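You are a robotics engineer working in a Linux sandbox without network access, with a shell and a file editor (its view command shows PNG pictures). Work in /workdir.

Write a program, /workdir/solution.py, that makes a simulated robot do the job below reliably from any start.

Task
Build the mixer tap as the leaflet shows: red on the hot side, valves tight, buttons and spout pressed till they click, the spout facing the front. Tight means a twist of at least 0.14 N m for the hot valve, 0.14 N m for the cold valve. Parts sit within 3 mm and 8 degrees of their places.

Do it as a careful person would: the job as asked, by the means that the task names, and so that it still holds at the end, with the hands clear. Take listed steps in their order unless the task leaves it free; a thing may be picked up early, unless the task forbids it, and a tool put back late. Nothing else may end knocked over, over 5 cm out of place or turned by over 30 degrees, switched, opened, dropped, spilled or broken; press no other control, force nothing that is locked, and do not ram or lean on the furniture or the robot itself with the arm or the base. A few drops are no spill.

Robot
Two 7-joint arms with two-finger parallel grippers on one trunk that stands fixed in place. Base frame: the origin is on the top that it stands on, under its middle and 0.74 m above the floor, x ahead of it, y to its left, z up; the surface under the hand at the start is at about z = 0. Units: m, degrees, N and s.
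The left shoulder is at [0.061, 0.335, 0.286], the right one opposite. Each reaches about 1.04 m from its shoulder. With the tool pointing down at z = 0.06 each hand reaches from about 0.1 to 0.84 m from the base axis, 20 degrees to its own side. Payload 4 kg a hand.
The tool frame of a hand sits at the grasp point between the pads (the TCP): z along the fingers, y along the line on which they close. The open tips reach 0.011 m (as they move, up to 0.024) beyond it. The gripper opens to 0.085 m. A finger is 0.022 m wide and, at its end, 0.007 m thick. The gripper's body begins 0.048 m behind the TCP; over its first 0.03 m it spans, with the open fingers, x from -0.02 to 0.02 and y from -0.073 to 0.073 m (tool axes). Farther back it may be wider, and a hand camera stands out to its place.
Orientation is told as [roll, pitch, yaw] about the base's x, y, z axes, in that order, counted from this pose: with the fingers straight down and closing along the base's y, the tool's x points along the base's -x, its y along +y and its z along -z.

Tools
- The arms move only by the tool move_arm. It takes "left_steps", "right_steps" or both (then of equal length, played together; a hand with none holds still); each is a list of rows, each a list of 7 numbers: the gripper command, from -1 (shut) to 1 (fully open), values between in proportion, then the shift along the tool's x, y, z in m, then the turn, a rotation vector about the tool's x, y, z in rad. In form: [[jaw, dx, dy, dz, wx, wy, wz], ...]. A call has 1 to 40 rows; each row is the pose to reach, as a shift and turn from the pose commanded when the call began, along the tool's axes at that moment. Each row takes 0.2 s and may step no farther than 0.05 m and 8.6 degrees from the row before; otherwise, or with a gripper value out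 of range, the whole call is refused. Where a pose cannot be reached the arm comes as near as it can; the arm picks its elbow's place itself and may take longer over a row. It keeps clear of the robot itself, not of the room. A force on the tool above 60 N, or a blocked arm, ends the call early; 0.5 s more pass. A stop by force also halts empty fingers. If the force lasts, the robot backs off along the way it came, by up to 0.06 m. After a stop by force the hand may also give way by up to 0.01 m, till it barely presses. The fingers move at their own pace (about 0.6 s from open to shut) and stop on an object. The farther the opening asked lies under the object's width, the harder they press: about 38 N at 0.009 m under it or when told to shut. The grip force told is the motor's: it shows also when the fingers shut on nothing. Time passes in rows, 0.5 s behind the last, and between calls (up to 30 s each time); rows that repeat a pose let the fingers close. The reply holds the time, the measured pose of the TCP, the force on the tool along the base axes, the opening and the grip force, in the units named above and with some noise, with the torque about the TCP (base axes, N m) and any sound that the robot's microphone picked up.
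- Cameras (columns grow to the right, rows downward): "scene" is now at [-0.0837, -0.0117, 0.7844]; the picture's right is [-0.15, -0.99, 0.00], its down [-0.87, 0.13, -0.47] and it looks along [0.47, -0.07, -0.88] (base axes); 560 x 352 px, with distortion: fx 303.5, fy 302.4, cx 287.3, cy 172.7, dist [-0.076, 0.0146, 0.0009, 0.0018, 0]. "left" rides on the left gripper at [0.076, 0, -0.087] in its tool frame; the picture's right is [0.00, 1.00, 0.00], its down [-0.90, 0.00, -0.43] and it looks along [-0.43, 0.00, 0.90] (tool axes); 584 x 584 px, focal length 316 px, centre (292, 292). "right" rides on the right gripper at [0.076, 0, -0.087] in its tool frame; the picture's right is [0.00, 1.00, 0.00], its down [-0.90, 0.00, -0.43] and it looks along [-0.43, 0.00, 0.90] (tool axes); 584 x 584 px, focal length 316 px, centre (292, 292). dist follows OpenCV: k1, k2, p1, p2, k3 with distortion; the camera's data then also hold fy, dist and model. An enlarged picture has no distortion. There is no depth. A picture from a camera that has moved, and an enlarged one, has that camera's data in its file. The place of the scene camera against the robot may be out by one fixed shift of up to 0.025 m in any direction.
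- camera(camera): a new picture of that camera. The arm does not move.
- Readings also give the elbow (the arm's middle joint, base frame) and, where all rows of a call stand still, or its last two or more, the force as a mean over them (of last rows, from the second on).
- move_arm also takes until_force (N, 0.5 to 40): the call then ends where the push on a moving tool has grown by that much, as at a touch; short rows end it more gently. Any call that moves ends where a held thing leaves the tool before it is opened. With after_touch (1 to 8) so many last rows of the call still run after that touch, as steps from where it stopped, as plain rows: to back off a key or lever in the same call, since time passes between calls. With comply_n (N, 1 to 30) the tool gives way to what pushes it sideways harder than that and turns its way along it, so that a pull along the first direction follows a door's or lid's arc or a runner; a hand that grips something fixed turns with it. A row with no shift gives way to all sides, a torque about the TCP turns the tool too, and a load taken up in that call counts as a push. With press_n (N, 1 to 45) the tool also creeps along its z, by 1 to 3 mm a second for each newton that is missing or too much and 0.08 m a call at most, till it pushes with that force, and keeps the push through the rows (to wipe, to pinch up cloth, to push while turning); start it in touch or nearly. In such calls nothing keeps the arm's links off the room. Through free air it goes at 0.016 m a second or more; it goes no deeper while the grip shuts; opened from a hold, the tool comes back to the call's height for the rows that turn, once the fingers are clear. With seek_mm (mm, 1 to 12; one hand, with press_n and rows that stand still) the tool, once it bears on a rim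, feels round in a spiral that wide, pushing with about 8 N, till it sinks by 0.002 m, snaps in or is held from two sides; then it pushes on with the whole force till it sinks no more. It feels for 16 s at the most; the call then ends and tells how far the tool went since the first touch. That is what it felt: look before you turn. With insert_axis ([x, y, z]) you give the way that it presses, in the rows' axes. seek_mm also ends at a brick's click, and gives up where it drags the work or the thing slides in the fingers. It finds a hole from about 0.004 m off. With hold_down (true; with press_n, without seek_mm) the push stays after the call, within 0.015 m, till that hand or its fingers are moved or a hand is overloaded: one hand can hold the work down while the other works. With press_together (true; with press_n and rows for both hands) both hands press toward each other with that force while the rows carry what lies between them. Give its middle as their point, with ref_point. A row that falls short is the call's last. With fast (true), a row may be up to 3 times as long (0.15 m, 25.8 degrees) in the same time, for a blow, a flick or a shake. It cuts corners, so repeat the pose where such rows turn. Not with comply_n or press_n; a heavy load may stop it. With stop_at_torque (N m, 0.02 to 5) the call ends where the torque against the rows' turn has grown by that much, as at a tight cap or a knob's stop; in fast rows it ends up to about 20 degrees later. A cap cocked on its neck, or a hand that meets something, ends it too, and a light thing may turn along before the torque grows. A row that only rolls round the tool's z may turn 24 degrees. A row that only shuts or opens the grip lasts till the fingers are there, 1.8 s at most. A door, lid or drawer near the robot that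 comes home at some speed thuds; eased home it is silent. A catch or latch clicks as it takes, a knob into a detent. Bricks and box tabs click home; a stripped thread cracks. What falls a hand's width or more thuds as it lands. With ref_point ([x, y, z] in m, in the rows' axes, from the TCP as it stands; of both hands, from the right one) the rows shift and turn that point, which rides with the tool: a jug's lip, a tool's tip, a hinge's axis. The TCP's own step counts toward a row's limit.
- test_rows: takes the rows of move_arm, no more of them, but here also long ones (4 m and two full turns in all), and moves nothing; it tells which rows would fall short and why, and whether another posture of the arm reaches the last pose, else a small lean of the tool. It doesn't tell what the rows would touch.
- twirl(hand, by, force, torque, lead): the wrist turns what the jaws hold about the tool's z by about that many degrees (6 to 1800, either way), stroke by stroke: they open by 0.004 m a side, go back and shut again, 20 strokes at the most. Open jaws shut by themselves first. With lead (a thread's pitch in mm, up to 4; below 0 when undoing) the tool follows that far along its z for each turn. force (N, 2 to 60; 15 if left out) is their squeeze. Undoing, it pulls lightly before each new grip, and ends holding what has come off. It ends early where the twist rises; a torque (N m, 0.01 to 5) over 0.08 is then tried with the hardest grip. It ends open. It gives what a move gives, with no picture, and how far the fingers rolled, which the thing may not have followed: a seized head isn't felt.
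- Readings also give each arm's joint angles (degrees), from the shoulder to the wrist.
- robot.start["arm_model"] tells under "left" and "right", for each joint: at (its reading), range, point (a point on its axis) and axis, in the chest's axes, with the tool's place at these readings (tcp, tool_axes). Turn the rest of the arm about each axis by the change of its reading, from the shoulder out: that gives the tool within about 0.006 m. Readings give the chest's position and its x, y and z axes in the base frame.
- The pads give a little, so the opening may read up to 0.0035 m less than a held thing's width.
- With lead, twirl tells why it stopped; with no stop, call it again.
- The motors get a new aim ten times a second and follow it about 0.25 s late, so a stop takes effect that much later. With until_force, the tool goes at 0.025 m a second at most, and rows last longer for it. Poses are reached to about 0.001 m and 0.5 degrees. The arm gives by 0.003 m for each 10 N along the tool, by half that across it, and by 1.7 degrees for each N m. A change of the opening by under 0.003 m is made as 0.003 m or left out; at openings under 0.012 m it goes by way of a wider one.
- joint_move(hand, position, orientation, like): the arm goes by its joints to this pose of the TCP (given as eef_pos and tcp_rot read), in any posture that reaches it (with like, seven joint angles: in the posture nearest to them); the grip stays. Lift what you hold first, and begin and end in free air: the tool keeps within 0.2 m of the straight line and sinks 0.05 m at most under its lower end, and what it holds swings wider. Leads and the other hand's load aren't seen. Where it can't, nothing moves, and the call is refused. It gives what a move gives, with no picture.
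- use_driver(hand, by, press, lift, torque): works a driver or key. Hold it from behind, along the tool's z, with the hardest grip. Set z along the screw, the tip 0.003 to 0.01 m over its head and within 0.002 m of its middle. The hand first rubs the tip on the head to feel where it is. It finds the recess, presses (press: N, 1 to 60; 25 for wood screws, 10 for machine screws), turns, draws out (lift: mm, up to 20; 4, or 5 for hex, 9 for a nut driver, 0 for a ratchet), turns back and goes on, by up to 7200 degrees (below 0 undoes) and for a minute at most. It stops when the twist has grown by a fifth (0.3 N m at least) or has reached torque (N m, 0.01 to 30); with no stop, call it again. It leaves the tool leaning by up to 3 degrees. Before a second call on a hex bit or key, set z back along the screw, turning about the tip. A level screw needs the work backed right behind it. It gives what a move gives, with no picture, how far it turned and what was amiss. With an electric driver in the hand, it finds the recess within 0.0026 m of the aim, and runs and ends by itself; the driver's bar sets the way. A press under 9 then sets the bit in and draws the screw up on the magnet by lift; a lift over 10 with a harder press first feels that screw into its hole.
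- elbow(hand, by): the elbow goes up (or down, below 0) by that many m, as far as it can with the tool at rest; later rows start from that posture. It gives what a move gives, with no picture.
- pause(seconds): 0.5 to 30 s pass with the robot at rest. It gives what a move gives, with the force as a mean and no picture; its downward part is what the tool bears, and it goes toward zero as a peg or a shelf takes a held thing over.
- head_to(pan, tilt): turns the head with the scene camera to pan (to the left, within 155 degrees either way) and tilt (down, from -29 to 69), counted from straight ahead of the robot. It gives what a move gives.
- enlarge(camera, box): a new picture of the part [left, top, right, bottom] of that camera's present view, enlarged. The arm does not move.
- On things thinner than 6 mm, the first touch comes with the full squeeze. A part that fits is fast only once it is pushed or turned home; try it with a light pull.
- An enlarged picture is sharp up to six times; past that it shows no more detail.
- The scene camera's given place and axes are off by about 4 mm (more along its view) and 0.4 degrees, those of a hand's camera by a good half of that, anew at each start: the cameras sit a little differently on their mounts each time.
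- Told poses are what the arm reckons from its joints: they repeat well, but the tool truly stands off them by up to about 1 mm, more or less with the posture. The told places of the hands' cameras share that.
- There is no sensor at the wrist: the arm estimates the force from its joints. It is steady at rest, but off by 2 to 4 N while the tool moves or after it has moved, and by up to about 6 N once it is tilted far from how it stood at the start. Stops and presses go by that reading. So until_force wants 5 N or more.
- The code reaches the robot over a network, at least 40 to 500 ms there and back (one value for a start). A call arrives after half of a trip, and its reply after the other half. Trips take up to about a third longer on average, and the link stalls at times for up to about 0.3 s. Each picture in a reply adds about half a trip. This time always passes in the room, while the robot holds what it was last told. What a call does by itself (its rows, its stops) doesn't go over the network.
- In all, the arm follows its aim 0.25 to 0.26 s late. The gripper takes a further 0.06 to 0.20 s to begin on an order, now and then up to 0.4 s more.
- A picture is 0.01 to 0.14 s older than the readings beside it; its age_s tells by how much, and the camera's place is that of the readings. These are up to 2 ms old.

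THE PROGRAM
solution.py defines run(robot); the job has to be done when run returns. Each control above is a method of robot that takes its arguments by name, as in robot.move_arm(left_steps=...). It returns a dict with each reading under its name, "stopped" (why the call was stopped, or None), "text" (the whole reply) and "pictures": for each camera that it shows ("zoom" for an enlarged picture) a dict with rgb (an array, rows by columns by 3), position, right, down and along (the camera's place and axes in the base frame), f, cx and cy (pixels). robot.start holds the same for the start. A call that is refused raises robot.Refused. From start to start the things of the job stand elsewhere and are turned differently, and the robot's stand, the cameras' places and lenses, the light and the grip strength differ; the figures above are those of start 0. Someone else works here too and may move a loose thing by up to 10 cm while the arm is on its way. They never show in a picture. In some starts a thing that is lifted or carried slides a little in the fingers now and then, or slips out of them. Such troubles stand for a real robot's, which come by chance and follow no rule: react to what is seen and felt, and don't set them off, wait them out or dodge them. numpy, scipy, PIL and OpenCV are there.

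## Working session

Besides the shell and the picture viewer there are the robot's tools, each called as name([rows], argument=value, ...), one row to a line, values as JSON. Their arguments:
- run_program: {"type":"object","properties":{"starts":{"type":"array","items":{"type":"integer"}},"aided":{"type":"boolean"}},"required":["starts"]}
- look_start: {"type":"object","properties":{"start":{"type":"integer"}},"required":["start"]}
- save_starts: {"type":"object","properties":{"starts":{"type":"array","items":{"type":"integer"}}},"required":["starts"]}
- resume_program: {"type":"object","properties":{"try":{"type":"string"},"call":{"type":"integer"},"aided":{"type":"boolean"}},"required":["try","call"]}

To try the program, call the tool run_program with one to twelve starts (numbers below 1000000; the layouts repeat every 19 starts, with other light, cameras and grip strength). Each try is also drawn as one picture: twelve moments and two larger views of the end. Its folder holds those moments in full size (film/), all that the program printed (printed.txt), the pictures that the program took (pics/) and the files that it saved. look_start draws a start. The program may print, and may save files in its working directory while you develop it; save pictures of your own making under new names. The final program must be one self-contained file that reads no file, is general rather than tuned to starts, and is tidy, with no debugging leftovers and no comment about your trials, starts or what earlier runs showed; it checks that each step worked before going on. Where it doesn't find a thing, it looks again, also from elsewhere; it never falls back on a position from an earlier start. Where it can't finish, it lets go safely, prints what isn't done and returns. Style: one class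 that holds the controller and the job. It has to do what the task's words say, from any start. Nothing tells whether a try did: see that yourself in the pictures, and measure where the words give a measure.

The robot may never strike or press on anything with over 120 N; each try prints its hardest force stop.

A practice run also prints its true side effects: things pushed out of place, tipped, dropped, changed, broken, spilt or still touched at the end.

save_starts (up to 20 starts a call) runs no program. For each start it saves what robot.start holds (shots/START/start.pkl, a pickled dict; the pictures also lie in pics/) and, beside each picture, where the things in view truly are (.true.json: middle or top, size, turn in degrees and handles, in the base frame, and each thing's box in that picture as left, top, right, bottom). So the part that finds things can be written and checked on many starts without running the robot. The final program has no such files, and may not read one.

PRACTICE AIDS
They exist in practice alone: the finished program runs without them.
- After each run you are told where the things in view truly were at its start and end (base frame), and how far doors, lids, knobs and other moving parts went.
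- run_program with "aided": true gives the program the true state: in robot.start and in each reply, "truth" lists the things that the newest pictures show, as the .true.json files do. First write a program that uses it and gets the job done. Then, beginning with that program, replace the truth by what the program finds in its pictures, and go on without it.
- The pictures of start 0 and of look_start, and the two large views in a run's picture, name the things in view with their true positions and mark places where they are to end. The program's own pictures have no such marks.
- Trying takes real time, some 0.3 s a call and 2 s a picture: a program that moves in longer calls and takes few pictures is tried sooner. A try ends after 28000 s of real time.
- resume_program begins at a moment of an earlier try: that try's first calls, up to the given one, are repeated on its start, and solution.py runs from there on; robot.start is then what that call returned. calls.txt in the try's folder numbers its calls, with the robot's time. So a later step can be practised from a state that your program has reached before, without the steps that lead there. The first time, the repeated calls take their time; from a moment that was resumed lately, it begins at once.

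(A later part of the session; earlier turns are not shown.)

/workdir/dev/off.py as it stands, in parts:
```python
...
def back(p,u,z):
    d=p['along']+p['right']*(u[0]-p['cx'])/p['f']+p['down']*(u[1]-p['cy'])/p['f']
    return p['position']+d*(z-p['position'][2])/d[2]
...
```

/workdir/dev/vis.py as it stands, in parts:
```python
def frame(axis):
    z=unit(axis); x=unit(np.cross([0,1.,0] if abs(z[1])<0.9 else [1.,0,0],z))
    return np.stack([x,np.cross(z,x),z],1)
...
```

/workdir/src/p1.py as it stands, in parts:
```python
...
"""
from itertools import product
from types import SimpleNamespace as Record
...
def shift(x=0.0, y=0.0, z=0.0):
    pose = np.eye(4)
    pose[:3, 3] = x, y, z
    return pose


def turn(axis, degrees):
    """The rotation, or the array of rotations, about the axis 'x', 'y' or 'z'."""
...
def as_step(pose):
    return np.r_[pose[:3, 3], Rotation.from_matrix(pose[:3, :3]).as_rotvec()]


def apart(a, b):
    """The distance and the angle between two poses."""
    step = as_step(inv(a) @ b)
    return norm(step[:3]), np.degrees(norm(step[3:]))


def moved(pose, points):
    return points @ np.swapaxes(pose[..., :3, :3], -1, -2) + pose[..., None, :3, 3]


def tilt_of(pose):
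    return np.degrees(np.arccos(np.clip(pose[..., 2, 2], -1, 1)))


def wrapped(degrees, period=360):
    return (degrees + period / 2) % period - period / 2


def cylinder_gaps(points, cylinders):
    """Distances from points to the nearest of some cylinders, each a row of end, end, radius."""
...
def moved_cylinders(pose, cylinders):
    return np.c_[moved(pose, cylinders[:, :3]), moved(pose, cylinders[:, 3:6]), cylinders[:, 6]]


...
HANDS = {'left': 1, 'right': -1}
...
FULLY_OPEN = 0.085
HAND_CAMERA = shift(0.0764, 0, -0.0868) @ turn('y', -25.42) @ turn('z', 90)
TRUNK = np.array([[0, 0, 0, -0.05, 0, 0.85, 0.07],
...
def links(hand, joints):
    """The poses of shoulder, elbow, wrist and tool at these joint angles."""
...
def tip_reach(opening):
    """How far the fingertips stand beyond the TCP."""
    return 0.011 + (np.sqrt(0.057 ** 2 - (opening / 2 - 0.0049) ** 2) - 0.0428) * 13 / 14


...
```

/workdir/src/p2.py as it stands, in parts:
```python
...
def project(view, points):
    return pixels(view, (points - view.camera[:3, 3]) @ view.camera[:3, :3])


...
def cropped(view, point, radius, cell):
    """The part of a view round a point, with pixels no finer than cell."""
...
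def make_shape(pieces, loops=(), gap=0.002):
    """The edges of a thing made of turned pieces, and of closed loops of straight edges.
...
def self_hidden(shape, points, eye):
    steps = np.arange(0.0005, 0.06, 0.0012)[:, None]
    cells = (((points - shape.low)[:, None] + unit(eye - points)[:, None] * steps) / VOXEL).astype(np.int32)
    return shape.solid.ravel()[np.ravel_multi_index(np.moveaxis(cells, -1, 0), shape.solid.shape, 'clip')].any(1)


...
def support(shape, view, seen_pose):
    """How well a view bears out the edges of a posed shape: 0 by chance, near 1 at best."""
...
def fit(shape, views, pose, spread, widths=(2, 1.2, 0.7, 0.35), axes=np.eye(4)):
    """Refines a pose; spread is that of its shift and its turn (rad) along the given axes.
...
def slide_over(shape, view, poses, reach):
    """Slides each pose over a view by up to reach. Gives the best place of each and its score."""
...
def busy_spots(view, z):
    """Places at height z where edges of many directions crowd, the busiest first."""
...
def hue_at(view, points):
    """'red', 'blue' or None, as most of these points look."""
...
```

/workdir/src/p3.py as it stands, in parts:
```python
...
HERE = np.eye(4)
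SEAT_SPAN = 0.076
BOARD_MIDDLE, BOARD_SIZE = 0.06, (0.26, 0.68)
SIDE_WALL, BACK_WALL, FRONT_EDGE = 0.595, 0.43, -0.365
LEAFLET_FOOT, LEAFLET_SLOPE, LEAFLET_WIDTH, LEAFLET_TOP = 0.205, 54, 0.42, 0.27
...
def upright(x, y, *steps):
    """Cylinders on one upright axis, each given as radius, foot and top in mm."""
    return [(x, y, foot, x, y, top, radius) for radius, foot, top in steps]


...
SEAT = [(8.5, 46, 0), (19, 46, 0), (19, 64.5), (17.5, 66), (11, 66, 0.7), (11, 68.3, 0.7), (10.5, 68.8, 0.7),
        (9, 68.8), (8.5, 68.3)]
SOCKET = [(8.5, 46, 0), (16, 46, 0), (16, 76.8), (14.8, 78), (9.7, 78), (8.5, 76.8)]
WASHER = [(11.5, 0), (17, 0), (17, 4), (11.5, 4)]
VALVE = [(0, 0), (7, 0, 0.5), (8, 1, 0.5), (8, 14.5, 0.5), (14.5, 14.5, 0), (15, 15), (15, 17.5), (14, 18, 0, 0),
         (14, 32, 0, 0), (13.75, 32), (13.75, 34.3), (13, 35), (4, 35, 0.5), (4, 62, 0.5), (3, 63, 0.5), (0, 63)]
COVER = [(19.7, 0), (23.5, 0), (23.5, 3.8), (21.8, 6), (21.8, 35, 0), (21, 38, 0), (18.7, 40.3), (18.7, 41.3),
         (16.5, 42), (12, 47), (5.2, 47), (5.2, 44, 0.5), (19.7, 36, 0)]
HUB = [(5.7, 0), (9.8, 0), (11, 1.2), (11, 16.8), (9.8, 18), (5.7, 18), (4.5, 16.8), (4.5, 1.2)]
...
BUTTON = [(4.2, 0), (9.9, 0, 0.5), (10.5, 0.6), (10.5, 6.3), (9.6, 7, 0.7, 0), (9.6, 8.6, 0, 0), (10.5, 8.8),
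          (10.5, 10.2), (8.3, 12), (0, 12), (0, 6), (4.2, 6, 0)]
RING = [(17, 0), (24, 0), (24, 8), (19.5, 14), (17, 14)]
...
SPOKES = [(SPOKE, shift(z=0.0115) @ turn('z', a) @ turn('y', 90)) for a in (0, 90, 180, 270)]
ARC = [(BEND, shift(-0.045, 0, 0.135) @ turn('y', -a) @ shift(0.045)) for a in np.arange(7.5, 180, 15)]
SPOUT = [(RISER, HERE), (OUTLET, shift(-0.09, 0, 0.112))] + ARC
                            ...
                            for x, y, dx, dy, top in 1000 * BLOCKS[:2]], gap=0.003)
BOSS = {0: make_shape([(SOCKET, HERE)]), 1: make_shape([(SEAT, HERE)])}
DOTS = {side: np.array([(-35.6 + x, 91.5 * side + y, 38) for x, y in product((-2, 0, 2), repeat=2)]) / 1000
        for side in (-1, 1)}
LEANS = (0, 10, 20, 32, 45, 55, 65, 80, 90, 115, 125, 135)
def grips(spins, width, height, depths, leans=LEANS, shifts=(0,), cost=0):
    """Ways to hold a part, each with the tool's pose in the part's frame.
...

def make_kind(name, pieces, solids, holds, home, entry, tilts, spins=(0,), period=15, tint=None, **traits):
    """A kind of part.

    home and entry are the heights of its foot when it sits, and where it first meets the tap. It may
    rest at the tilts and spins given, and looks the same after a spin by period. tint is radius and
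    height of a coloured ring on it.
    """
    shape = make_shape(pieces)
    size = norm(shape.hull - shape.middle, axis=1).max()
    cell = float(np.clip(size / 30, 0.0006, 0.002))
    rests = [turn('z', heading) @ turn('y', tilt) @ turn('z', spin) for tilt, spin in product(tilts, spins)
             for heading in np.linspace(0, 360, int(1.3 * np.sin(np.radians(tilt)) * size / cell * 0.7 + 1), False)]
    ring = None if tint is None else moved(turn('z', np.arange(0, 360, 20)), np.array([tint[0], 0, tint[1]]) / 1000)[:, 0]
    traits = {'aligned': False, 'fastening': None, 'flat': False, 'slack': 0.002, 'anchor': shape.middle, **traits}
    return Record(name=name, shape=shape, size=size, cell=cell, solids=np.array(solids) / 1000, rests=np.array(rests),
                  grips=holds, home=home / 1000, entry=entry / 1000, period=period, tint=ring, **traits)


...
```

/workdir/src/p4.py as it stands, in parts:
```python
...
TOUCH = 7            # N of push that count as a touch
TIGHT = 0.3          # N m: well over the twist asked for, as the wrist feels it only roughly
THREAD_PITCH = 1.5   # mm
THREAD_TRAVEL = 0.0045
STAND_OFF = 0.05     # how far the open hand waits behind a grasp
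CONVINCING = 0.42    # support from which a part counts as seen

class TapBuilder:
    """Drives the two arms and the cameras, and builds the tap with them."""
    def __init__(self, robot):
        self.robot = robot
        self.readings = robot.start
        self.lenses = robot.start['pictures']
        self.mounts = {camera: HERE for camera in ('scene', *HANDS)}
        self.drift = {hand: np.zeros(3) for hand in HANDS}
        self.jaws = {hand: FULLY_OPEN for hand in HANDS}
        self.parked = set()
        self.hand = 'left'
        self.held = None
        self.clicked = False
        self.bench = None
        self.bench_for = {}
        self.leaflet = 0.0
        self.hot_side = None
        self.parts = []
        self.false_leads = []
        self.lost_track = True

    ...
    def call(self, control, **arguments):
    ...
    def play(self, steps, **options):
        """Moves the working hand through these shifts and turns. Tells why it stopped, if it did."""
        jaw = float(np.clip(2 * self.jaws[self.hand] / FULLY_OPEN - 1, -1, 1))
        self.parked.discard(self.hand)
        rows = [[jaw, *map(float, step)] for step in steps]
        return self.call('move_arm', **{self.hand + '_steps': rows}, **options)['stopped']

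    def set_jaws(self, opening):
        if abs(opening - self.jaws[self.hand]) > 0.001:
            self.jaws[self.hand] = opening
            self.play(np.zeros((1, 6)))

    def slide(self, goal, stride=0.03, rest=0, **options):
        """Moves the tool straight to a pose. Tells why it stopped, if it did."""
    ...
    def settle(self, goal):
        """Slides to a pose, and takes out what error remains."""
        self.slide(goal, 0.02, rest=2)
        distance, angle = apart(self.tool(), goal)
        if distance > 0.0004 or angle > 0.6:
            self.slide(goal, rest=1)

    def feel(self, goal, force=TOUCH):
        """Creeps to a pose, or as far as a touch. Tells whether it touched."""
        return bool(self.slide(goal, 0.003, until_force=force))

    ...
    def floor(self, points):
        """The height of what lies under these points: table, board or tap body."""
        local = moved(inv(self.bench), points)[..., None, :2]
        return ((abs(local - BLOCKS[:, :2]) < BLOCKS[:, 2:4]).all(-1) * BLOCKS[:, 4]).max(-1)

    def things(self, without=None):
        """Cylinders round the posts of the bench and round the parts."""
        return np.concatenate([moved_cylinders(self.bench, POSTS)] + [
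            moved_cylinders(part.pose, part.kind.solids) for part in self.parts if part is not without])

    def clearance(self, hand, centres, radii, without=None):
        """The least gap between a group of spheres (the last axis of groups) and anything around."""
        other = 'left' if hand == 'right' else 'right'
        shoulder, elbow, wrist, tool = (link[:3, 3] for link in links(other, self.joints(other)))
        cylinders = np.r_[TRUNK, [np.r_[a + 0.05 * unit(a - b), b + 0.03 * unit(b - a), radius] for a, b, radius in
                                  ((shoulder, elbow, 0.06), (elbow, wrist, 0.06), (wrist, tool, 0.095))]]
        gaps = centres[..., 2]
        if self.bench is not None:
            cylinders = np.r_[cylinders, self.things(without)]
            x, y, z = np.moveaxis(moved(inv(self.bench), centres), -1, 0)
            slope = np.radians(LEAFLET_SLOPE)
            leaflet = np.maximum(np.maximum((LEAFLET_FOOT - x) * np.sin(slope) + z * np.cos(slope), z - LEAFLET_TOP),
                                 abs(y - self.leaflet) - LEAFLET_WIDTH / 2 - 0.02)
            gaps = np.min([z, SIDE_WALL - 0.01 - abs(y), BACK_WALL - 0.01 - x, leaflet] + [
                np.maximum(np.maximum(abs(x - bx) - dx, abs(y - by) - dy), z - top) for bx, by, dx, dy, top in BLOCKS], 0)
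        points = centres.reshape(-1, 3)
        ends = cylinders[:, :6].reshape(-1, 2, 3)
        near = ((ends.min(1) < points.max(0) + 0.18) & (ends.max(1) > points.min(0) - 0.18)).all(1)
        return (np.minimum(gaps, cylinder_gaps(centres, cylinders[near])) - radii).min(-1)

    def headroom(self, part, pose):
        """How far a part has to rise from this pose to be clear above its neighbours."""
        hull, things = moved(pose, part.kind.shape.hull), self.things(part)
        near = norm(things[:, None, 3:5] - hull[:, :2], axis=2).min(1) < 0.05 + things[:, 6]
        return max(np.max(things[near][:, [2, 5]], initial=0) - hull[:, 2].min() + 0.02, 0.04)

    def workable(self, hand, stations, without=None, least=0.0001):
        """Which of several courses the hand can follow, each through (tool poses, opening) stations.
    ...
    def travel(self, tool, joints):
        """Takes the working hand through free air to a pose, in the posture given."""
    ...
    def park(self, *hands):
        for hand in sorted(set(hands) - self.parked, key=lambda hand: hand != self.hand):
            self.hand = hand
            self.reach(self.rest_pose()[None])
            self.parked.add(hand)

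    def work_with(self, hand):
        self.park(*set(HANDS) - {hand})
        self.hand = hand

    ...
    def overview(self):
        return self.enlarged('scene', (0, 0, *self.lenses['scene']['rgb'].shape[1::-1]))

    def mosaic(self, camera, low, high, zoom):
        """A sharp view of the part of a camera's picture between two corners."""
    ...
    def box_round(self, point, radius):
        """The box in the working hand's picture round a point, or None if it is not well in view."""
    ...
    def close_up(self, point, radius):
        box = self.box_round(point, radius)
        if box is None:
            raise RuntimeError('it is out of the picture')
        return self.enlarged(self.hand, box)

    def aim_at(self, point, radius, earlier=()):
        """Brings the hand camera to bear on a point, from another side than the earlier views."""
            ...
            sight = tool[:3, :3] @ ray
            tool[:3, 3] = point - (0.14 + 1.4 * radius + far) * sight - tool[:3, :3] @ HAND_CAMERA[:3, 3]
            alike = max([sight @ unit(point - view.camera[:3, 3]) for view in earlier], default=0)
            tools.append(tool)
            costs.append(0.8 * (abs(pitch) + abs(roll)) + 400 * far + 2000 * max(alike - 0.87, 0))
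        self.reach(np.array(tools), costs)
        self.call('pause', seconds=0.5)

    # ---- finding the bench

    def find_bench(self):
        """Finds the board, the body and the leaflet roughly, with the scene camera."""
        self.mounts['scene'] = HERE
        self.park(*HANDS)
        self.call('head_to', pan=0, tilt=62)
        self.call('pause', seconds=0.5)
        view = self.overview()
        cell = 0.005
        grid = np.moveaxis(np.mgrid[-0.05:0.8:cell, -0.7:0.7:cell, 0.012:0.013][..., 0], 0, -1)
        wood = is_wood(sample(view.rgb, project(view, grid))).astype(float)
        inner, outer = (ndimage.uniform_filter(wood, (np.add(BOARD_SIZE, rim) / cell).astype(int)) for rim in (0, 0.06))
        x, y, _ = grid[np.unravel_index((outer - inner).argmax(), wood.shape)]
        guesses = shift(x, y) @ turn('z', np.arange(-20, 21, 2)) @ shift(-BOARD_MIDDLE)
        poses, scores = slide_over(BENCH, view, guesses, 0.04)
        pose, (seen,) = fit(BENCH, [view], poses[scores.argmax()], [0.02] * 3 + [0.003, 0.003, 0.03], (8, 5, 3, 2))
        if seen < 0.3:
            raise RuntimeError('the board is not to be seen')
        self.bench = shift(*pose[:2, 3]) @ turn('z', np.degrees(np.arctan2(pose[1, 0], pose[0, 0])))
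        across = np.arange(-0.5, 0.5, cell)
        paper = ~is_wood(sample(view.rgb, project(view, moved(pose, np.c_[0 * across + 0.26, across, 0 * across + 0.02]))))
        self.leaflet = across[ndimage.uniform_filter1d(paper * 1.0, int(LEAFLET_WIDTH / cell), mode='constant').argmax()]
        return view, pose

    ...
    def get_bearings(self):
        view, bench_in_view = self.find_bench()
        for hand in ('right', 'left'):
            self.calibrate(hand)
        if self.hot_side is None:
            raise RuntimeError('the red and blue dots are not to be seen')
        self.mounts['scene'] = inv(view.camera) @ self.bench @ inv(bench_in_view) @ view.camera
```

```bash
cd /workdir; python3 - <<'EOF'
p=open('src/p1.py').read()
p=p.replace("shift(0.0764, 0, -0.0868) @ turn('y', -25.42)","shift(0.0758, 0, -0.0866) @ turn('y', -25.51)")
p=p.replace('''def wrapped(''','''def heading_of(pose):
    return np.degrees(np.arctan2(pose[1, 0] - pose[0, 1], pose[0, 0] + pose[1, 1]))


def wrapped(''')
open('src/p1.py','w').write(p)

p=open('src/p4.py').read()
p=p.replace("""        shoulder, elbow, wrist, tool = (link[:3, 3] for link in links(other, self.joints(other)))
""","""        posture = self.joints(other) if hand == self.hand else self.rest_joints[other]
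        shoulder, elbow, wrist, tool = (link[:3, 3] for link in links(other, posture))
""")
p=p.replace("""        self.parked = set()
""","""        self.parked = set()
        self.rest_joints = {}
""")
p=p.replace("""            self.parked.add(hand)
""","""            self.parked.add(hand)
            self.rest_joints[hand] = self.joints()
""")
p=p.replace("""        self.hand = hand

    def hand_near""","""        self.hand = hand
        self.bench = self.bench_for.get(hand, self.bench)

    def hand_near""")
p=p.replace("np.degrees(np.arctan2(pose[1, 0], pose[0, 0])))","heading_of(pose))")
p=p.replace("THREAD_TRAVEL = 0.0045\n","")
p=p.replace("CONVINCING = 0.42","HOVER = 0.14         # the height at which a part waits over its place\nCONVINCING = 0.42")
open('src/p4.py','w').write(p)

p=open('src/p3.py').read()
i=p.index('def make_kind')
p=p[:i]+'''def make_kind(name, pieces, solids, holds, onto, home, entry, tilts, lays, spins=(0,), tint=None, **traits):
    """A kind of part.

    onto lists the profiles that show at its place, each with its height. home and entry are the
    heights of its foot when it is put there, and where it first meets the tap. It may be found resting
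    at the tilts and spins given, and be laid down at the tilts in lays. tint is radius and height of
    a red or blue ring on it. Its traits: it looks the same after a spin by period, has to be aligned
    with the body, has a fastening that draws it in by travel, and is in place within slack.
    """
    shape = make_shape(pieces)
    size = norm(shape.hull - shape.middle, axis=1).max()
    cell = float(np.clip(size / 30, 0.0006, 0.002))
    rests = [turn('z', heading) @ turn('y', tilt) @ turn('z', spin) for tilt, spin in product(tilts, spins)
             for heading in np.linspace(0, 360, int(0.9 * np.sin(np.radians(tilt)) * size / cell + 1), False)]
    ring = tint and moved(turn('z', np.arange(0, 360, 20)), np.array([tint[0], 0, tint[1]]) / 1000)[:, 0]
    traits = {'period': 15, 'aligned': False, 'fastening': None, 'travel': 0, 'slack': 0.002, **traits}
    return Record(name=name, shape=shape, size=size, cell=cell, solids=np.array(solids) / 1000, grips=holds,
                  place=make_shape([(profile, shift(z=z / 1000)) for profile, z in onto]), home=home / 1000,
                  entry=entry / 1000, rests=np.array(rests), lays=lays, spins=spins, tint=ring, **traits)


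ASIDE = (0, -6, 6)
KINDS = [
    make_kind('washer', [(WASHER, HERE)], upright(0, 0, (17, 0, 4)),
              grips([0], 34, 2, (1.6, 1, 0.4), LEANS[:4], ASIDE), [(SEAT, 0)], 66, 68.8,
              (0, 20, 40, 60), (0, 45), slack=0.0013),
    make_kind('valve', [(VALVE, HERE)], upright(0, 0, (8, 0, 15), (15.5, 14.5, 35), (4, 35, 63)),
              grips([0, 60, 120], 27.5, 26, (6, 3), LEANS[:9]), [(SEAT, 0), (WASHER, 66)], 61, 70,
              (0, 72, 90, 108), (90,), tint=(13.75, 33.5), period=180, fastening='thread', travel=0.0045),
    make_kind('cover', [(COVER, HERE)], upright(0, 0, (23.5, 0, 6), (21.8, 6, 42), (14, 42, 47)),
              grips([0], 47, 28, (10, 5)), [(SEAT, 0), (VALVE, 56.5)], 48, 119.5,
              (0, 15, 30, 45, 90, 180), (0, 90)),
    make_kind('handle', [(HUB, HERE)] + SPOKES,
              upright(0, 0, (11, 0, 18)) + [(-28.5, 0, 11.5, 28.5, 0, 11.5, 5.5), (0, -28.5, 11.5, 0, 28.5, 11.5, 5.5)],
              grips([45], 36, 11.5, (8.5, 5), LEANS[:2]) + grips([0], 57, 11.5, (7, 4), LEANS, ASIDE, cost=30),
              [(COVER, 48), (STEM, 56.5)], 95, 119.5,
              (0, 15, 30, 45, 150, 180), (0, 35, 50, 65), range(0, 90, 15), period=90, aligned=True),
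    make_kind('button', [(BUTTON, HERE)], upright(0, 0, (10.5, 0, 12)),
              grips([0], 21, 6, (4.2, 2.5), LEANS, ASIDE), [(HUB, 95), (STEM, 56.5)], 114, 119.5,
              (0, 25, 90, 180), (0, 35, 50, 90), tint=(9.6, 11), fastening='snap', slack=0.0025),
    make_kind('ring', [(RING, HERE)], upright(0, 0, (24, 0, 14)),
              grips([0], 48, 6, (4, 2.5), LEANS, ASIDE), [(SOCKET, 0)], 48, 78,
              (0, 15, 30, 45, 160, 180), (0, 35, 50, 65)),
    make_kind('spout', SPOUT,
              upright(0, 0, (8, 0, 22), (13.5, 22, 28), (10, 28, 135)) + upright(-90, 0, (11.5, 112, 135))
              + [(*1000 * moved(pose, np.array([[0, 0, -0.007], [0, 0, 0.007]])).ravel(), 10) for _, pose in ARC],
              grips([-90, 90], 20, 83, (12, 8), (32, 40, 50, 65, 90)), [(SOCKET, 0), (RING, 48)], 56, 78,
              (90,), (90,), (-90, 90), period=360, aligned=True, fastening='snap', slack=0.003)]


def middle_of(kind, pose):
    return moved(pose, kind.shape.middle)[..., 0, :]


def varied_best(kind, poses, scores, count):
    """The best few of some scored poses that are not alike."""
    chosen = []
    for i in np.argsort(-scores)[:12 * count]:
        if len(chosen) < count and all(poses[i, :3, 2] @ poses[j, :3, 2] < 0.97
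                                       or norm(poses[i, :3, 3] - poses[j, :3, 3]) > 0.004 for j in chosen):
            chosen.append(i)
    return poses[chosen], scores[chosen]


def best_fit(kind, view, guesses, rise, widths):
    """The pose of a resting part, fitted from the best of some guesses, and its support.

    rise tells how far off its height may be. A part that nearly stands upright is taken to do so.
    """
    def fitted(pose, tilt):
        spread = [0.006, 0.006, rise, tilt, tilt, 0.2]
        new, (seen,) = fit(kind.shape, [view], pose, spread, widths)
        return seen, new

    seen, pose = max((fitted(guess, 0.2) for guess in guesses), key=lambda result: result[0])
    if tilt_of(pose) < 10:
        level = shift(*middle_of(kind, pose)) @ turn('z', heading_of(pose)) @ shift(*-kind.shape.middle)
        level_seen, level = fitted(level, 1e-6)
        if level_seen > seen - 0.04:
            return level, level_seen
    return pose, seen
'''
p=p.replace("COVER = [(19.7","STEM = [(0, 35), (4, 35, 0), (4, 62), (3, 63), (0, 63)]\nCOVER = [(19.7")
p=p.replace("BOSS = {0: make_shape([(SOCKET, HERE)]), 1: make_shape([(SEAT, HERE)])}\n","")
open('src/p3.py','w').write(p)
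EOF
cat > src/p5.py <<'EOF'

    # ---- finding the parts

    def sightings(self, kind, view, point, reach, lifts, count):
        """The likeliest poses in which a part rests near a point of a view, with their scores."""
        poses = shift(*point - self.bench[:3, 3]) @ self.bench @ kind.rests @ shift(*-kind.shape.middle)
        hulls, ray = moved(poses, kind.shape.hull), view.camera[:3, 3] - point
        rises = np.add.outer(lifts, (self.floor(hulls) - hulls[..., 2]).max(1))
        poses = np.tile(poses, (len(lifts), 1, 1))
        poses[:, :3, 3] += np.outer(rises, ray / ray[2])
        near = cropped(view, point, kind.size + reach, kind.cell)
        return varied_best(kind, *slide_over(kind.shape, near, poses, reach), count)

    def missing(self, kind):
        return len(sides_of(kind)) - sum(part.kind is kind for part in self.parts)

    def search(self, view):
        """Adds the parts that a view shows to the known ones."""
        spots = busy_spots(view, 0.025)
        x, y, _ = moved(inv(self.bench), spots).T
        on_leaflet = (x > LEAFLET_FOOT + 0.02) & (abs(y - self.leaflet) < LEAFLET_WIDTH / 2 + 0.03)
        spots = spots[(abs(y) < SIDE_WALL) & (x > FRONT_EDGE) & (x < BACK_WALL) & ~on_leaflet][:45]
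        found = []
        for kind in filter(self.missing, KINDS):
            reach = 0.008 + 0.6 * max(kind.size - 0.02, 0)
            leads = [self.sightings(kind, view, spot, reach, (0.003,), 3) for spot in spots]
            for poses, _ in sorted(leads, key=lambda lead: -lead[1][0])[:8]:
                near = cropped(view, middle_of(kind, poses[0]), kind.size + 0.01, kind.cell / 2)
                pose, seen = best_fit(kind, near, poses, 0.004, (2, 1.3, 0.9))
                tint = self.tint_of(kind, pose, near)
                found.append(Record(kind=kind, pose=pose, tint=tint, step=None, seen=seen + 0.1 * bool(tint)))
        for part in sorted(found, key=lambda part: -part.seen):
            others = self.parts + [lead for lead in self.false_leads if lead.kind is part.kind]
            if self.missing(part.kind) and part.seen > 0.3 and not any(overlap(part, other) for other in others):
                self.parts.append(part)

    def tint_of(self, kind, pose, view):
        if kind.tint is None:
            return None
        eye = moved(inv(pose), view.camera[:3, 3])[0]
        return hue_at(view, moved(pose, kind.tint[~self_hidden(kind.shape, kind.tint * 1.06, eye)]))

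    def survey(self):
        """Finds all loose parts anew, with the scene camera."""
        self.park(*HANDS)
        corners = [(x, y, 0.02) for x in (-0.25, 0.3) for y in (-SIDE_WALL, SIDE_WALL)]
        corners = project(self.overview(), moved(self.bench, np.array(corners)))
        self.parts = [part for part in self.parts if part.step]
        self.search(self.mosaic('scene', corners.min(0), corners.max(0), 4))
        self.lost_track = False

    def part_for(self, step):
        """The loose part that a step needs. What the scene camera misses, the hands look for."""
        def candidates():
            return [part for part in self.parts
                    if part.kind is step.kind and not part.step and part.tint in (step.tint, None)]

        if self.lost_track or not candidates():
            self.survey()
        for x, y in product((0.05, -0.15, 0.22), (0.12, -0.12, 0.4, -0.4)):
            if not candidates():
                point = moved(self.bench, np.array([x, y, 0.02]))[0]
                self.work_with(self.hand_near(point))
                with suppress(RuntimeError):
                    self.aim_at(point, 0.12)
                    self.search(self.close_up(point, 0.17))
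        if not candidates():
            self.false_leads.clear()
            raise RuntimeError('it is nowhere to be seen')
        place = (self.bench @ step.goals[0])[:3, 3]
        return min(candidates(), key=lambda part: norm(part.pose[:3, 3] - place) + (part.tint != step.tint))

    def locate(self, part, bar=CONVINCING):
        """Corrects the pose of a part with the hand camera, from where it is or else from elsewhere."""
        kind, views = part.kind, []
        middle, radius = middle_of(kind, part.pose), kind.size + 0.015
        for look in range(3):
            if look:
                self.aim_at(middle, radius, views)
            if self.box_round(middle, radius) is None:
                continue
            views.append(self.close_up(middle, radius))
            guesses = [part.pose]
            if not part.step:
                guesses += list(self.sightings(kind, views[-1], middle, 0.015, (0, 0.005, 0.01), 4)[0])
            pose, seen = best_fit(kind, cropped(views[-1], middle, radius, kind.cell / 3), guesses, 0.006, FINE)
            if seen >= (CONVINCING if look else bar):
                part.pose, part.tint = pose, self.tint_of(kind, pose, views[-1]) or part.tint
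                return
        self.parts = [other for other in self.parts if other is not part]
        self.false_leads.append(part)
        self.lost_track = True
        raise RuntimeError('it is not where it was expected')

    def check_hold(self):
        """Looks at how the part lies in the fingers. Tells how far that is from what was thought."""
        kind, before = self.held.part.kind, self.held.in_hand
        view = self.close_up(middle_of(kind, self.tool() @ before), kind.size + 0.008)
        tool, pads = self.tool(), shift(z=tip_reach(self.opening()) - 0.005)
        middle = middle_of(kind, tool @ before)
        guesses = np.array([tool @ shift(z=z) @ pads @ turn('y', angle) @ inv(pads) @ before
                            for z, angle in product((-0.004, 0, 0.004, 0.008), range(-36, 37, 9))])
        coarse, near = (cropped(view, middle, kind.size + 0.008, kind.cell / fine) for fine in (1, 3))
        guesses, _ = varied_best(kind, *slide_over(kind.shape, coarse, guesses, 0.006), 3)
        spread = [0.003, 0.001, 0.003, 0.02, 0.1, 0.05]
        fits = [fit(kind.shape, [near], guess, spread, FINE, tool) for guess in (tool @ before, *guesses)]
        pose, (seen,) = max(fits, key=lambda result: result[1][0] + 0.05 * (result is fits[0]))
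        if seen >= 0.8 * CONVINCING:
            self.held.in_hand = inv(tool) @ pose
            self.held.part.tint = self.tint_of(kind, pose, view) or self.held.part.tint
        return norm(moved(before, kind.shape.hull) - moved(self.held.in_hand, kind.shape.hull), axis=1).max()

    def place_seen(self, step, goal):
        """A goal, shifted to where the hand camera sees the place for it."""
        middle = moved(self.bench @ step.axis, step.kind.place.middle)[0]
        if self.box_round(middle, 0.04) is None:
            return goal
        view = cropped(self.close_up(middle, 0.04), middle, 0.04, 0.00025)
        spread = [0.001, 0.001, 0.0003, 1e-6, 1e-6, 1e-6]
        pose, (seen,) = fit(step.kind.place, [view], self.bench @ step.axis, spread, FINE[1:])
        offset = (pose - self.bench @ step.axis)[:2, 3]
        return shift(*offset) @ goal if seen >= CONVINCING and norm(offset) < 0.003 else goal

    # ---- taking and setting down

    def ways_to_put(self, hand, part, goals, in_hand, width, gap, least=0.0001):
        """The goals (in the bench frame) at which a hand can set a part down and leave it.

        Gives these goals and the tool's pose as it hovers over each, with joint angles and strain.
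        """
        goals = self.bench @ goals
        ends = goals @ inv(in_hand)
        hovers = ends.copy()
        hovers[:, :2, 3] -= 0.035 * ends[:, :2, 0]
        hovers[:, 2, 3] += HOVER - moved(goals, part.kind.shape.hull)[..., 2].min(1)
        stations = [(hovers, width), (ends @ shift(z=-STAND_OFF), width + gap), (ends, width + gap), (ends, width)]
        index, joints, strain = self.workable(hand, stations, part, least)
        return goals[index], hovers[index], joints, strain

    def plan_grasp(self, part, goals, holds):
        """The handiest grasp of a part with which it can be set down at one of the goals, or None."""
        spun = part.pose @ turn('z', np.arange(0, 360, part.kind.period))
        near, best = self.hand_near(part.pose[:3, 3]), None
        options = [(grip.cost + 60 * (hand != near) + 40 * GAPS.index(gap), grip, hand, gap)
                   for grip, hand, gap in product(holds, HANDS, GAPS)]
        for cost, grip, hand, gap in sorted(options, key=lambda option: option[0]):
            if best and cost + 20 > best.cost:
                break
            grasps, opening = spun @ grip.tool, grip.width + gap
            stations = [(grasps @ shift(z=-STAND_OFF), opening), (shift(z=0.05) @ grasps, grip.width),
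                        (grasps @ shift(z=-0.015), opening), (grasps, opening), (grasps, grip.width)]
            index, joints, strain = self.workable(hand, stations, part)
            if not len(index):
                continue
            _, _, ends, end_strain = self.ways_to_put(hand, part, goals, inv(grip.tool), grip.width, GAPS[-1])
            if not len(ends):
                continue
            costs = (cost + strain + 0.4 * abs(joints - self.joints(hand)).max(1)
                     + (0.3 * abs(joints[:, None] - ends).max(2) + end_strain).min(1))
            if not best or costs.min() < best.cost:
                best = Record(cost=costs.min(), hand=hand, grip=grip, opening=opening, goals=goals,
                              grasp=grasps[index[costs.argmin()]], joints=joints[costs.argmin()])
        return best

    def take(self, part, choices, holds, tint=None):
        """Grasps a part so as to suit the first workable one of some choices of goals. Gives that choice."""
        bar = CONVINCING
        for _ in range(5):
            plan = next(filter(None, (self.plan_grasp(part, goals, holds) for goals in choices)), None)
            before = part.pose
            if plan:
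                self.work_with(plan.hand)
                self.set_jaws(plan.opening)
                self.travel(plan.grasp @ shift(z=-STAND_OFF), plan.joints)
            elif bar == CONVINCING:
                self.work_with(self.hand_near(part.pose[:3, 3]))
                self.aim_at(middle_of(part.kind, part.pose), part.kind.size + 0.015)
            else:
                break
            self.locate(part, bar)
            bar = 0.7 * CONVINCING
            if tint and part.tint not in (tint, None):
                raise RuntimeError('that is the one of the other colour')
            if plan:
                grasp = followed(part.kind, before, part.pose) @ plan.grasp
                distance, angle = apart(self.tool() @ shift(z=STAND_OFF), grasp)
                if distance < 0.0025 and angle < 4:
                    self.grasp(part, grasp, plan.grip)
                    return plan.goals
        raise RuntimeError('there is no way to grasp it')

    def grasp(self, part, pose, grip):
        if self.feel(pose):
            if apart(self.tool(), pose)[0] > 0.003:
                raise RuntimeError('the fingers met something')
            self.slide(shift(z=0.0008) @ self.tool())
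        self.set_jaws(0)
        if not -0.005 < self.opening() - grip.width < 0.005:
            self.set_jaws(grip.width + GAPS[0])
            raise RuntimeError('the fingers did not close on it')
        self.held = Record(part=part, in_hand=inv(self.tool()) @ part.pose, lean=grip.lean, gap=GAPS[-1],
                           origin=inv(self.bench) @ part.pose, setbacks=0)

    def lift(self):
        start, part = self.tool(), self.held.part
        rise = self.headroom(part, start @ self.held.in_hand)
        if self.feel(shift(z=0.015) @ start, 15):
            self.let_go()
            raise RuntimeError('it does not come up freely')
        self.slide(shift(z=rise) @ start, 0.02)

    def carry_to(self, goals):
        """Brings the held part over one of some goals, and gives that goal in the base frame."""
        held = self.held
        for _ in range(3):
            for held.gap in GAPS:
                ends, hovers, joints, strain = self.ways_to_put(self.hand, held.part, goals, held.in_hand,
                                                                self.opening(), held.gap, -0.002)
                if len(ends):
                    break
            else:
                raise RuntimeError('it cannot be set down as it is held')
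            best = (abs(joints - self.joints()).max(1) + strain).argmin()
            self.travel(hovers[best], joints[best])
            if self.check_hold() < 0.003:
                break
        return ends[best]

    def hold_over(self, goal, height):
        """Brings the held part straight over a goal, then down to a height over it."""
        above = shift(z=height) @ goal @ inv(self.held.in_hand)
        self.slide(shift(z=max(self.tool()[2, 3] - above[2, 3], 0)) @ above)
        self.settle(above)

    def let_go(self):
        held, self.held = self.held, None
        held.part.pose = self.tool() @ held.in_hand
        self.set_jaws(min(self.opening() + held.gap, FULLY_OPEN))
        self.back_off()

    def back_off(self):
        self.slide(self.tool() @ shift(z=-STAND_OFF), 0.015, rest=1)

    def set_down(self, goals):
        goal = self.carry_to(goals)
        self.hold_over(goal, 0.02)
        self.feel(shift(z=-0.004) @ goal @ inv(self.held.in_hand))
        self.let_go()

    def resting_places(self, part):
        """For each tilt at which a part may be laid down, some goals on free spots."""
        kind = part.kind
        spots = np.array([(x, y, 0.03) for x in np.arange(-0.12, 0.16, 0.03) for y in np.arange(-0.3, 0.31, 0.03)])
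        spots = spots[abs(spots[:, 0] + BOARD_SIZE[0] / 2 - BOARD_MIDDLE) > kind.size + 0.01]
        room = self.clearance(self.hand, moved(self.bench, spots + [0, 0, 0.05])[:, None], 0, part)
        room = np.minimum(room, cylinder_gaps(moved(self.bench, spots), self.things(part)))
        spots = [spots[np.argmax(room - (side * spots[:, 1] < 0.12))] for side in (1, -1)]
        for tilt in kind.lays:
            if tilt < tilt_of(part.pose) - 20 or tilt == kind.lays[0]:
                goals = np.array([shift(*spot) @ turn('z', heading) @ turn('y', tilt) @ turn('z', spin)
                                  @ shift(*-kind.shape.middle) for spot, heading, spin
                                  in product(spots, range(0, 360, 30), (kind.spins[0], kind.spins[0] + 180))])
                hulls = moved(self.bench @ goals, kind.shape.hull)
                goals[:, 2, 3] += (self.floor(hulls) - hulls[..., 2]).max(1)
                yield goals

    # ---- putting a part home

    def downward(self):
        return (-self.tool()[2, :3]).tolist()

    def insert(self, step):
        """Lowers the held part onto its place."""
        kind = step.kind
        goal = self.place_seen(step, self.carry_to(step.goals))
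        if self.held.part.tint != step.tint and self.tint_by_elimination(self.held.part) != step.tint:
            self.held.setbacks += 2
            raise RuntimeError('its colour does not show it to be the right one')
        for _ in range(3):
            self.hold_over(goal, kind.entry - kind.home + 0.006)
            if self.check_hold() < 0.0008:
                break
        self.clicked = False

        def gap():
            return (self.tool() @ self.held.in_hand - goal)[2, 3]

        self.feel(shift(z=-0.0015) @ goal @ inv(self.held.in_hand))
        if gap() > kind.slack:
            self.feel(shift(z=-gap() - 0.0015) @ self.tool(), TOUCH + 2)
        if gap() > kind.slack + 0.002 * (kind.fastening == 'snap'):
            self.play(np.zeros((5, 6)), press_n=10, seek_mm=3, insert_axis=self.downward())
            self.feel(shift(z=-gap() - 0.0015) @ self.tool())
        if kind.fastening == 'snap' and gap() < kind.slack + 0.002:
            self.press()
        if gap() > kind.slack:
            raise RuntimeError('it does not go onto its place')

    def tint_by_elimination(self, part):
        others = [other.tint for other in self.parts if other.kind is part.kind and other is not part]
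        return part.tint or {'red': 'blue', 'blue': 'red'}.get(others[0] if others else None)

    def press(self):
        """Presses the held part till it clicks, or else shows by a light pull that it is fast."""
        for force in (20, 28, 36):
            if not self.clicked:
                self.play(np.zeros((10, 6)), press_n=force, insert_axis=self.downward())
        if not self.clicked:
            self.slide(shift(z=0.0005) @ self.tool(), rest=2)
            if not self.feel(shift(z=0.006) @ self.tool(), 6):
                raise RuntimeError('it does not click in')

    def tighten(self):
        """Screws the held valve down, and nips it up against its seat."""
        held, self.held = self.held, None
        open_wide = held.part.kind.grips[0].width + 0.012
        for _ in range(5):
            if self.call('twirl', hand=self.hand, by=1500, force=15, torque=0.2, lead=THREAD_PITCH)['stopped']:
                self.jaws[self.hand] = open_wide
                self.play(np.outer(np.radians([0, -20, -40, -60, -60]), np.eye(6)[5]))
                self.set_jaws(0)
                gripped = abs(self.opening() - held.part.kind.grips[0].width) < 0.005
                stopped = self.play(np.outer(np.radians(np.arange(1.5, 61, 1.5)), np.eye(6)[5]), stop_at_torque=TIGHT)
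                self.set_jaws(open_wide)
                if gripped and stopped:
                    held.part.pose = shift(z=-held.part.kind.travel) @ held.part.pose
                    self.back_off()
                    return
        self.jaws[self.hand] = open_wide
        raise RuntimeError('it does not come tight')

    def swivel(self, step, angle):
        """Turns a part that sits on its place about its axis."""
        part = step.part
        self.take(part, [step.goals], part.kind.grips)
        axis = inv(self.tool()) @ self.bench @ step.axis
        angles = np.linspace(0, angle, int(abs(angle) / 5) + 2)[1:]
        self.play([as_step(axis @ turn('z', a) @ inv(axis)) for a in [*angles, angle]], stop_at_torque=1)
        self.let_go()

    def inspect(self, step):
        """Sees that a part sits on its place, and turns it the right way where that matters."""
        part, kind = step.part, step.kind
        for _ in range(4):
            self.locate(part)
            offset = inv(self.bench @ step.goals[0]) @ shift(z=kind.travel) @ part.pose
            if norm(offset[:2, 3]) > 0.0025 or abs(offset[2, 3]) > kind.slack or tilt_of(offset) > 5:
                step.doubts += 1
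                if step.doubts % 2:
                    self.aim_at(middle_of(kind, part.pose), kind.size + 0.015, [Record(camera=self.tool() @ HAND_CAMERA)])
                    continue
                part.step = step.part = None
                raise RuntimeError('it does not sit on its place')
            error = wrapped(heading_of(offset), kind.period)
            if not kind.aligned or abs(error) < 4:
                return
            self.swivel(step, -error)
        raise RuntimeError('it does not stay turned the right way')

    def install(self, step):
        """Does what is left to do of one step."""
        kind = step.kind
        if step.part and not any(part is step.part for part in self.parts):
            step.part = None
        while not step.part and not self.held:
            part = self.part_for(step)
            goals = self.take(part, [step.goals, *self.resting_places(part)], kind.grips, step.tint)
            self.lift()
            if goals is not step.goals:
                self.set_down(goals)
                step.turnovers += 1
                if step.turnovers % 3 == 0:
                    raise RuntimeError('it does not come to lie so that it can be fitted')
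        if not step.part:
            self.insert(step)
            step.part, self.held.part.step, step.fast = self.held.part, step, kind.fastening != 'thread'
            step.part.pose = self.tool() @ self.held.in_hand
            if step.fast or self.held.lean:
                self.let_go()
        if not step.fast:
            if not self.held:
                self.take(step.part, [step.goals], [grip for grip in kind.grips if not grip.lean])
            self.tighten()
            step.fast = True
        self.inspect(step)

    # ---- the whole job

    def recover(self, for_good=False):
        """After a setback, brings the working hand clear. A part that keeps failing is put back."""
        with suppress(RuntimeError):
            if self.held and self.held.part.step:
                self.let_go()
            elif self.held:
                self.held.setbacks += 1
                if self.feel(shift(z=max(HOVER - (self.tool() @ self.held.in_hand)[2, 3], 0.001)) @ self.tool(), 15):
                    self.let_go()
                elif for_good or self.held.setbacks > 1:
                    self.put_back()
            elif self.tool()[2, 3] < 0.16:
                self.set_jaws(max(self.jaws[self.hand], min(self.opening() + GAPS[-1], FULLY_OPEN)))
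                self.back_off()

    def put_back(self):
        for goals in (self.held.origin[None], *self.resting_places(self.held.part)):
            with suppress(RuntimeError):
                if self.held:
                    self.set_down(goals)

    def persist(self, title, action, *arguments):
        """Tries an action several times. Tells whether it succeeded."""
        for tries_left in range(7, -1, -1):
            try:
                action(*arguments)
                return True
            except (RuntimeError, self.robot.Refused) as setback:
                print(f'{title}: {setback}')
                self.recover(for_good=not tries_left)
        return False

    def review(self, step):
        self.work_with(self.hand_near((self.bench @ step.axis)[:3, 3]))
        if step.part:
            self.aim_at(middle_of(step.kind, step.part.pose), step.kind.size + 0.015)
        self.install(step)

    def build(self):
        if not self.persist('finding the bench', self.get_bearings):
            print('Not done: nothing is fitted, as the bench was not found.')
            return
        steps = make_steps(self.hot_side)
        undone = list(dropwhile(lambda step: self.persist(step.title, self.install, step), steps))
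        if not undone:
            undone = [step for step in steps[:-1] if step.kind.aligned and not self.persist(step.title, self.review, step)]
        self.persist('clearing the hands', self.park, *HANDS)
        print('Not done: ' + ', '.join(step.title for step in undone) + '.' if undone else 'The tap is built.')


def run(robot):
    TapBuilder(robot).build()
EOF
python3 - <<'EOF'
p=open('/workdir/src/p3.py').read()
p=p.replace('''def middle_of(''','''def sides_of(kind):
    return (0,) if kind.name in ('ring', 'spout') else (1, -1)


def make_steps(hot_side):
    """The leaflet's steps in order. The sides of a pair take turns at coming first, which saves a change of hands."""
    steps = []
    for number, kind in enumerate(KINDS):
        for side in sides_of(kind)[::(-1) ** number]:
            axis = shift(y=side * SEAT_SPAN)
            spins = np.arange(0, 360, 90 if kind.fastening == 'thread' else kind.period)
            steps.append(Record(kind=kind, title={hot_side: 'hot ', -hot_side: 'cold ', 0: ''}[side] + kind.name,
                                tint=None if kind.tint is None else 'red' if side == hot_side else 'blue',
                                axis=axis, goals=axis @ shift(z=kind.home) @ turn('z', spins),
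                                part=None, fast=False, doubts=0, turnovers=0))
    return steps


def middle_of(''')
p=p.replace('''def varied_best(''','''def overlap(part, other):
    """Whether two parts would take up the same room."""
    solids = moved_cylinders(part.pose, part.kind.solids)
    centres = (solids[:, :3] + solids[:, 3:6]) / 2
    return (cylinder_gaps(centres, moved_cylinders(other.pose, other.kind.solids)) < 0.4 * solids[:, 6]).any()


def followed(kind, before, after):
    """The least motion that takes a part from one pose to another, given its symmetry."""
    period = kind.period if kind.aligned else 1e-3
    spin = heading_of(inv(before) @ after)
    return after @ turn('z', wrapped(spin, period) - spin) @ inv(before)


def varied_best(''')
open('/workdir/src/p3.py','w').write(p)
p=open('/workdir/src/p1.py').read()
p=p.replace("from itertools import product","from contextlib import suppress\nfrom itertools import dropwhile, product")
open('/workdir/src/p1.py','w').write(p)
p=open('/workdir/src/p4.py').read()
p=p.replace("HOVER = 0.14","GAPS = (0.009, 0.004)  # by how much the fingers open wider than a part, with room and without\nFINE = (2, 1.2, 0.7, 0.35)  # mm: the search widths of a close fit\nHOVER = 0.14")
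open('/workdir/src/p4.py','w').write(p)
EOF
cat > dev/mk.sh <<'EOF'
#!/bin/bash
# mk.sh [tail]: builds solution.py, with an optional development tail
cd /workdir; cat src/p1.py src/p2.py src/p3.py src/p4.py src/p5.py > dev/full.py
if [ -n "$1" ]; then cat dev/full.py "$@" > solution.py; else cp dev/full.py solution.py; fi
python3 -m py_compile solution.py
EOF
chmod +x dev/mk.sh; dev/mk.sh; time python3 -c "exec(open('dev/full.py').read()); print([(k.name,len(k.rests),len(k.grips),round(k.size,3),len(k.shape.rims)) for k in KINDS])"
```

```text
[('washer', 50, 57, np.float64(0.017), 178), ('valve', 81, 102, np.float64(0.032), 327), ('cover', 71, 46, np.float64(0.033), 511), ('handle', 342, 140, np.float64(0.029), 238), ('button', 28, 134, np.float64(0.012), 228), ('ring', 53, 134, np.float64(0.025), 317), ('spout', 98, 40, np.float64(0.107), 468)]
real	0m1.473s
user	0m1.332s
sys	0m0.125s
```

```bash
cd /workdir; cat > dev/log.py <<'EOF'


# ======== development logging ========
import pickle, time, json, traceback
np.set_printoptions(precision=1, suppress=True, linewidth=200)
LOG = {'views': [], 'events': [], 'truth': {}}
def _mm(p): return (1000 * np.asarray(p)).round(1)
def _pose(p): return f'{_mm(p[:3,3])} t{tilt_of(p):.1f} h{heading_of(p):.0f}'
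_fit, _best_fit = fit, best_fit
LAST = {}
def best_fit(kind, view, guesses, rise, widths):
    pose, seen = _best_fit(kind, view, guesses, rise, widths)
    if view.opening is not None and rise > 0.005: print(f'      look#{len(LOG["views"])-1} {kind.name} seen {seen:.2f} {_pose(pose)}', DEV.err(kind, pose))
    return pose, seen
def fit(shape, views, pose, spread, *a):
    r = _fit(shape, views, pose, spread, *a); LAST.setdefault('fits', []).append(r[1][0]); return r
class Dev(TapBuilder):
    ncall = 0
    def say(self, *a): print(f'[{self.readings["clock"]:6.1f} c{self.ncall} cpu{time.process_time():.0f}]', *a)
    def err(self, kind, pose):
        T = [t for t in self.readings.get('truth', []) if kind.name in t['name'].split()[-1]]
        if not T: return ''
        m = middle_of(kind, pose); t = min(T, key=lambda t: norm(m - t['centre']))
        return f'| err {_mm(m - t["centre"])} true tilt {t["tilt"]} yaw {t["yaw"]}'
    def call(self, control, **arguments):
        self.ncall += 1
        try: r = super().call(control, **arguments)
        except self.robot.Refused as e:
            self.ncall -= 1; self.say('REFUSED', control, e); raise
        for line in r['text'].splitlines():
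            if line.startswith('heard') or line.startswith('fingers rolled'): self.say('   ', line[:100])
        if r['stopped'] and 'until_force' not in arguments: self.say('    stopped', control, r['stopped'][:90])
        return r
    def enlarged(self, camera, box):
        v = super().enlarged(camera, box)
        LOG['views'].append(dict(name=camera, focal=v.focal, centre=v.centre, camera=v.camera, opening=v.opening, call=self.ncall, bench=self.bench,
                                 tool=self.tool(), truth=self.readings.get('truth'), mount=self.mounts[camera],
                                 held=self.held and (self.held.part.kind.name, self.held.in_hand), who=traceback.extract_stack()[-3].name))
        return v
    def calibrate(self, hand):
        super().calibrate(hand); self.say('calibrated', hand, _pose(self.bench), 'mount', _mm(as_step(self.mounts[hand])), 'drift', _mm(self.drift[hand]), 'hot', self.hot_side)
    def find_bench(self):
        LAST.clear(); r = super().find_bench(); self.say('bench', _pose(r[1]), 'leaflet', round(self.leaflet, 3), 'seen', round(LAST['fits'][-1], 2)); return r
    def search(self, view):
        n = len(self.parts); LOG['events'].append(('search', len(LOG['views']), self.bench, self.leaflet, [(p.kind.name, p.pose) for p in self.parts]))
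        super().search(view); self.say('search')
        for p in self.parts[n:]:
            e = self.err(p.kind, p.pose)
            if not QUIET or p.seen < 0.45: print('     ', p.kind.name, p.tint, f'{p.seen:.2f}', _pose(p.pose), e)
    def locate(self, part, *a):
        LOG['events'].append(('locate', len(LOG['views']), part.kind.name, part.pose, bool(part.step)))
        super().locate(part, *a)
    def grasp(self, part, pose, grip):
        super().grasp(part, pose, grip); self.say('grasped', part.kind.name, self.hand, 'lean', grip.lean, 'cost', grip.cost, 'opening', self.opening(), 'tool', _pose(self.tool() @ DOWN))
    def check_hold(self):
        LAST.clear(); b = self.held.in_hand; r = super().check_hold(); k = self.held.part.kind
        d = inv(b) @ self.held.in_hand
        print(f'      hold#{len(LOG["views"])-1} moved {1000*r:.1f} seen {np.round(LAST["fits"],2).tolist()} d {_mm(middle_of(k,self.held.in_hand)-middle_of(k,b))} tilt {tilt_of(d):.1f} spin {heading_of(d):.1f}', self.err(k, self.tool() @ self.held.in_hand)); return r
    def place_seen(self, step, goal):
        LAST.clear(); g = super().place_seen(step, goal); print(f'      place#{len(LOG["views"])-1}', np.round(LAST.get('fits', []), 2).tolist(), _mm((g - goal)[:2, 3])); return g
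    def feel(self, goal, force=TOUCH):
        r = super().feel(goal, force)
        if r: self.say('    touch', force, 'short by', _mm((self.tool() - goal)[:3, 3]))
        return r
    def play(self, steps, **o):
        a = self.tool(); r = super().play(steps, **o)
        if 'press_n' in o or 'stop_at_torque' in o: self.say('    ', {k: v for k, v in o.items() if k != 'insert_axis'}, 'went', _mm((self.tool() - a)[:3, 3]), round(apart(a, self.tool())[1], 1), self.readings[self.hand + '_moment'])
        return r
    def install(self, step):
        self.say('==', step.title); super().install(step)
        o = inv(self.bench @ step.goals[0]) @ shift(z=step.kind.travel) @ step.part.pose; self.say('   done', step.title, _pose(o))
    def set_down(self, goals):
        self.say('set_down'); super().set_down(goals)
    def job(self): self.build()
QUIET = False
def run(robot):
    global DEV
    DEV = Dev(robot)
    try: DEV.job()
    finally:
        DEV.say('end'); pickle.dump(LOG, open('log.pkl', 'wb'))
EOF
cat > dev/t1.py <<'EOF'
def _job(self):
    self.get_bearings(); self.survey()
Dev.job = _job
EOF
dev/mk.sh dev/log.py dev/t1.py
```

```text
(no output)
```

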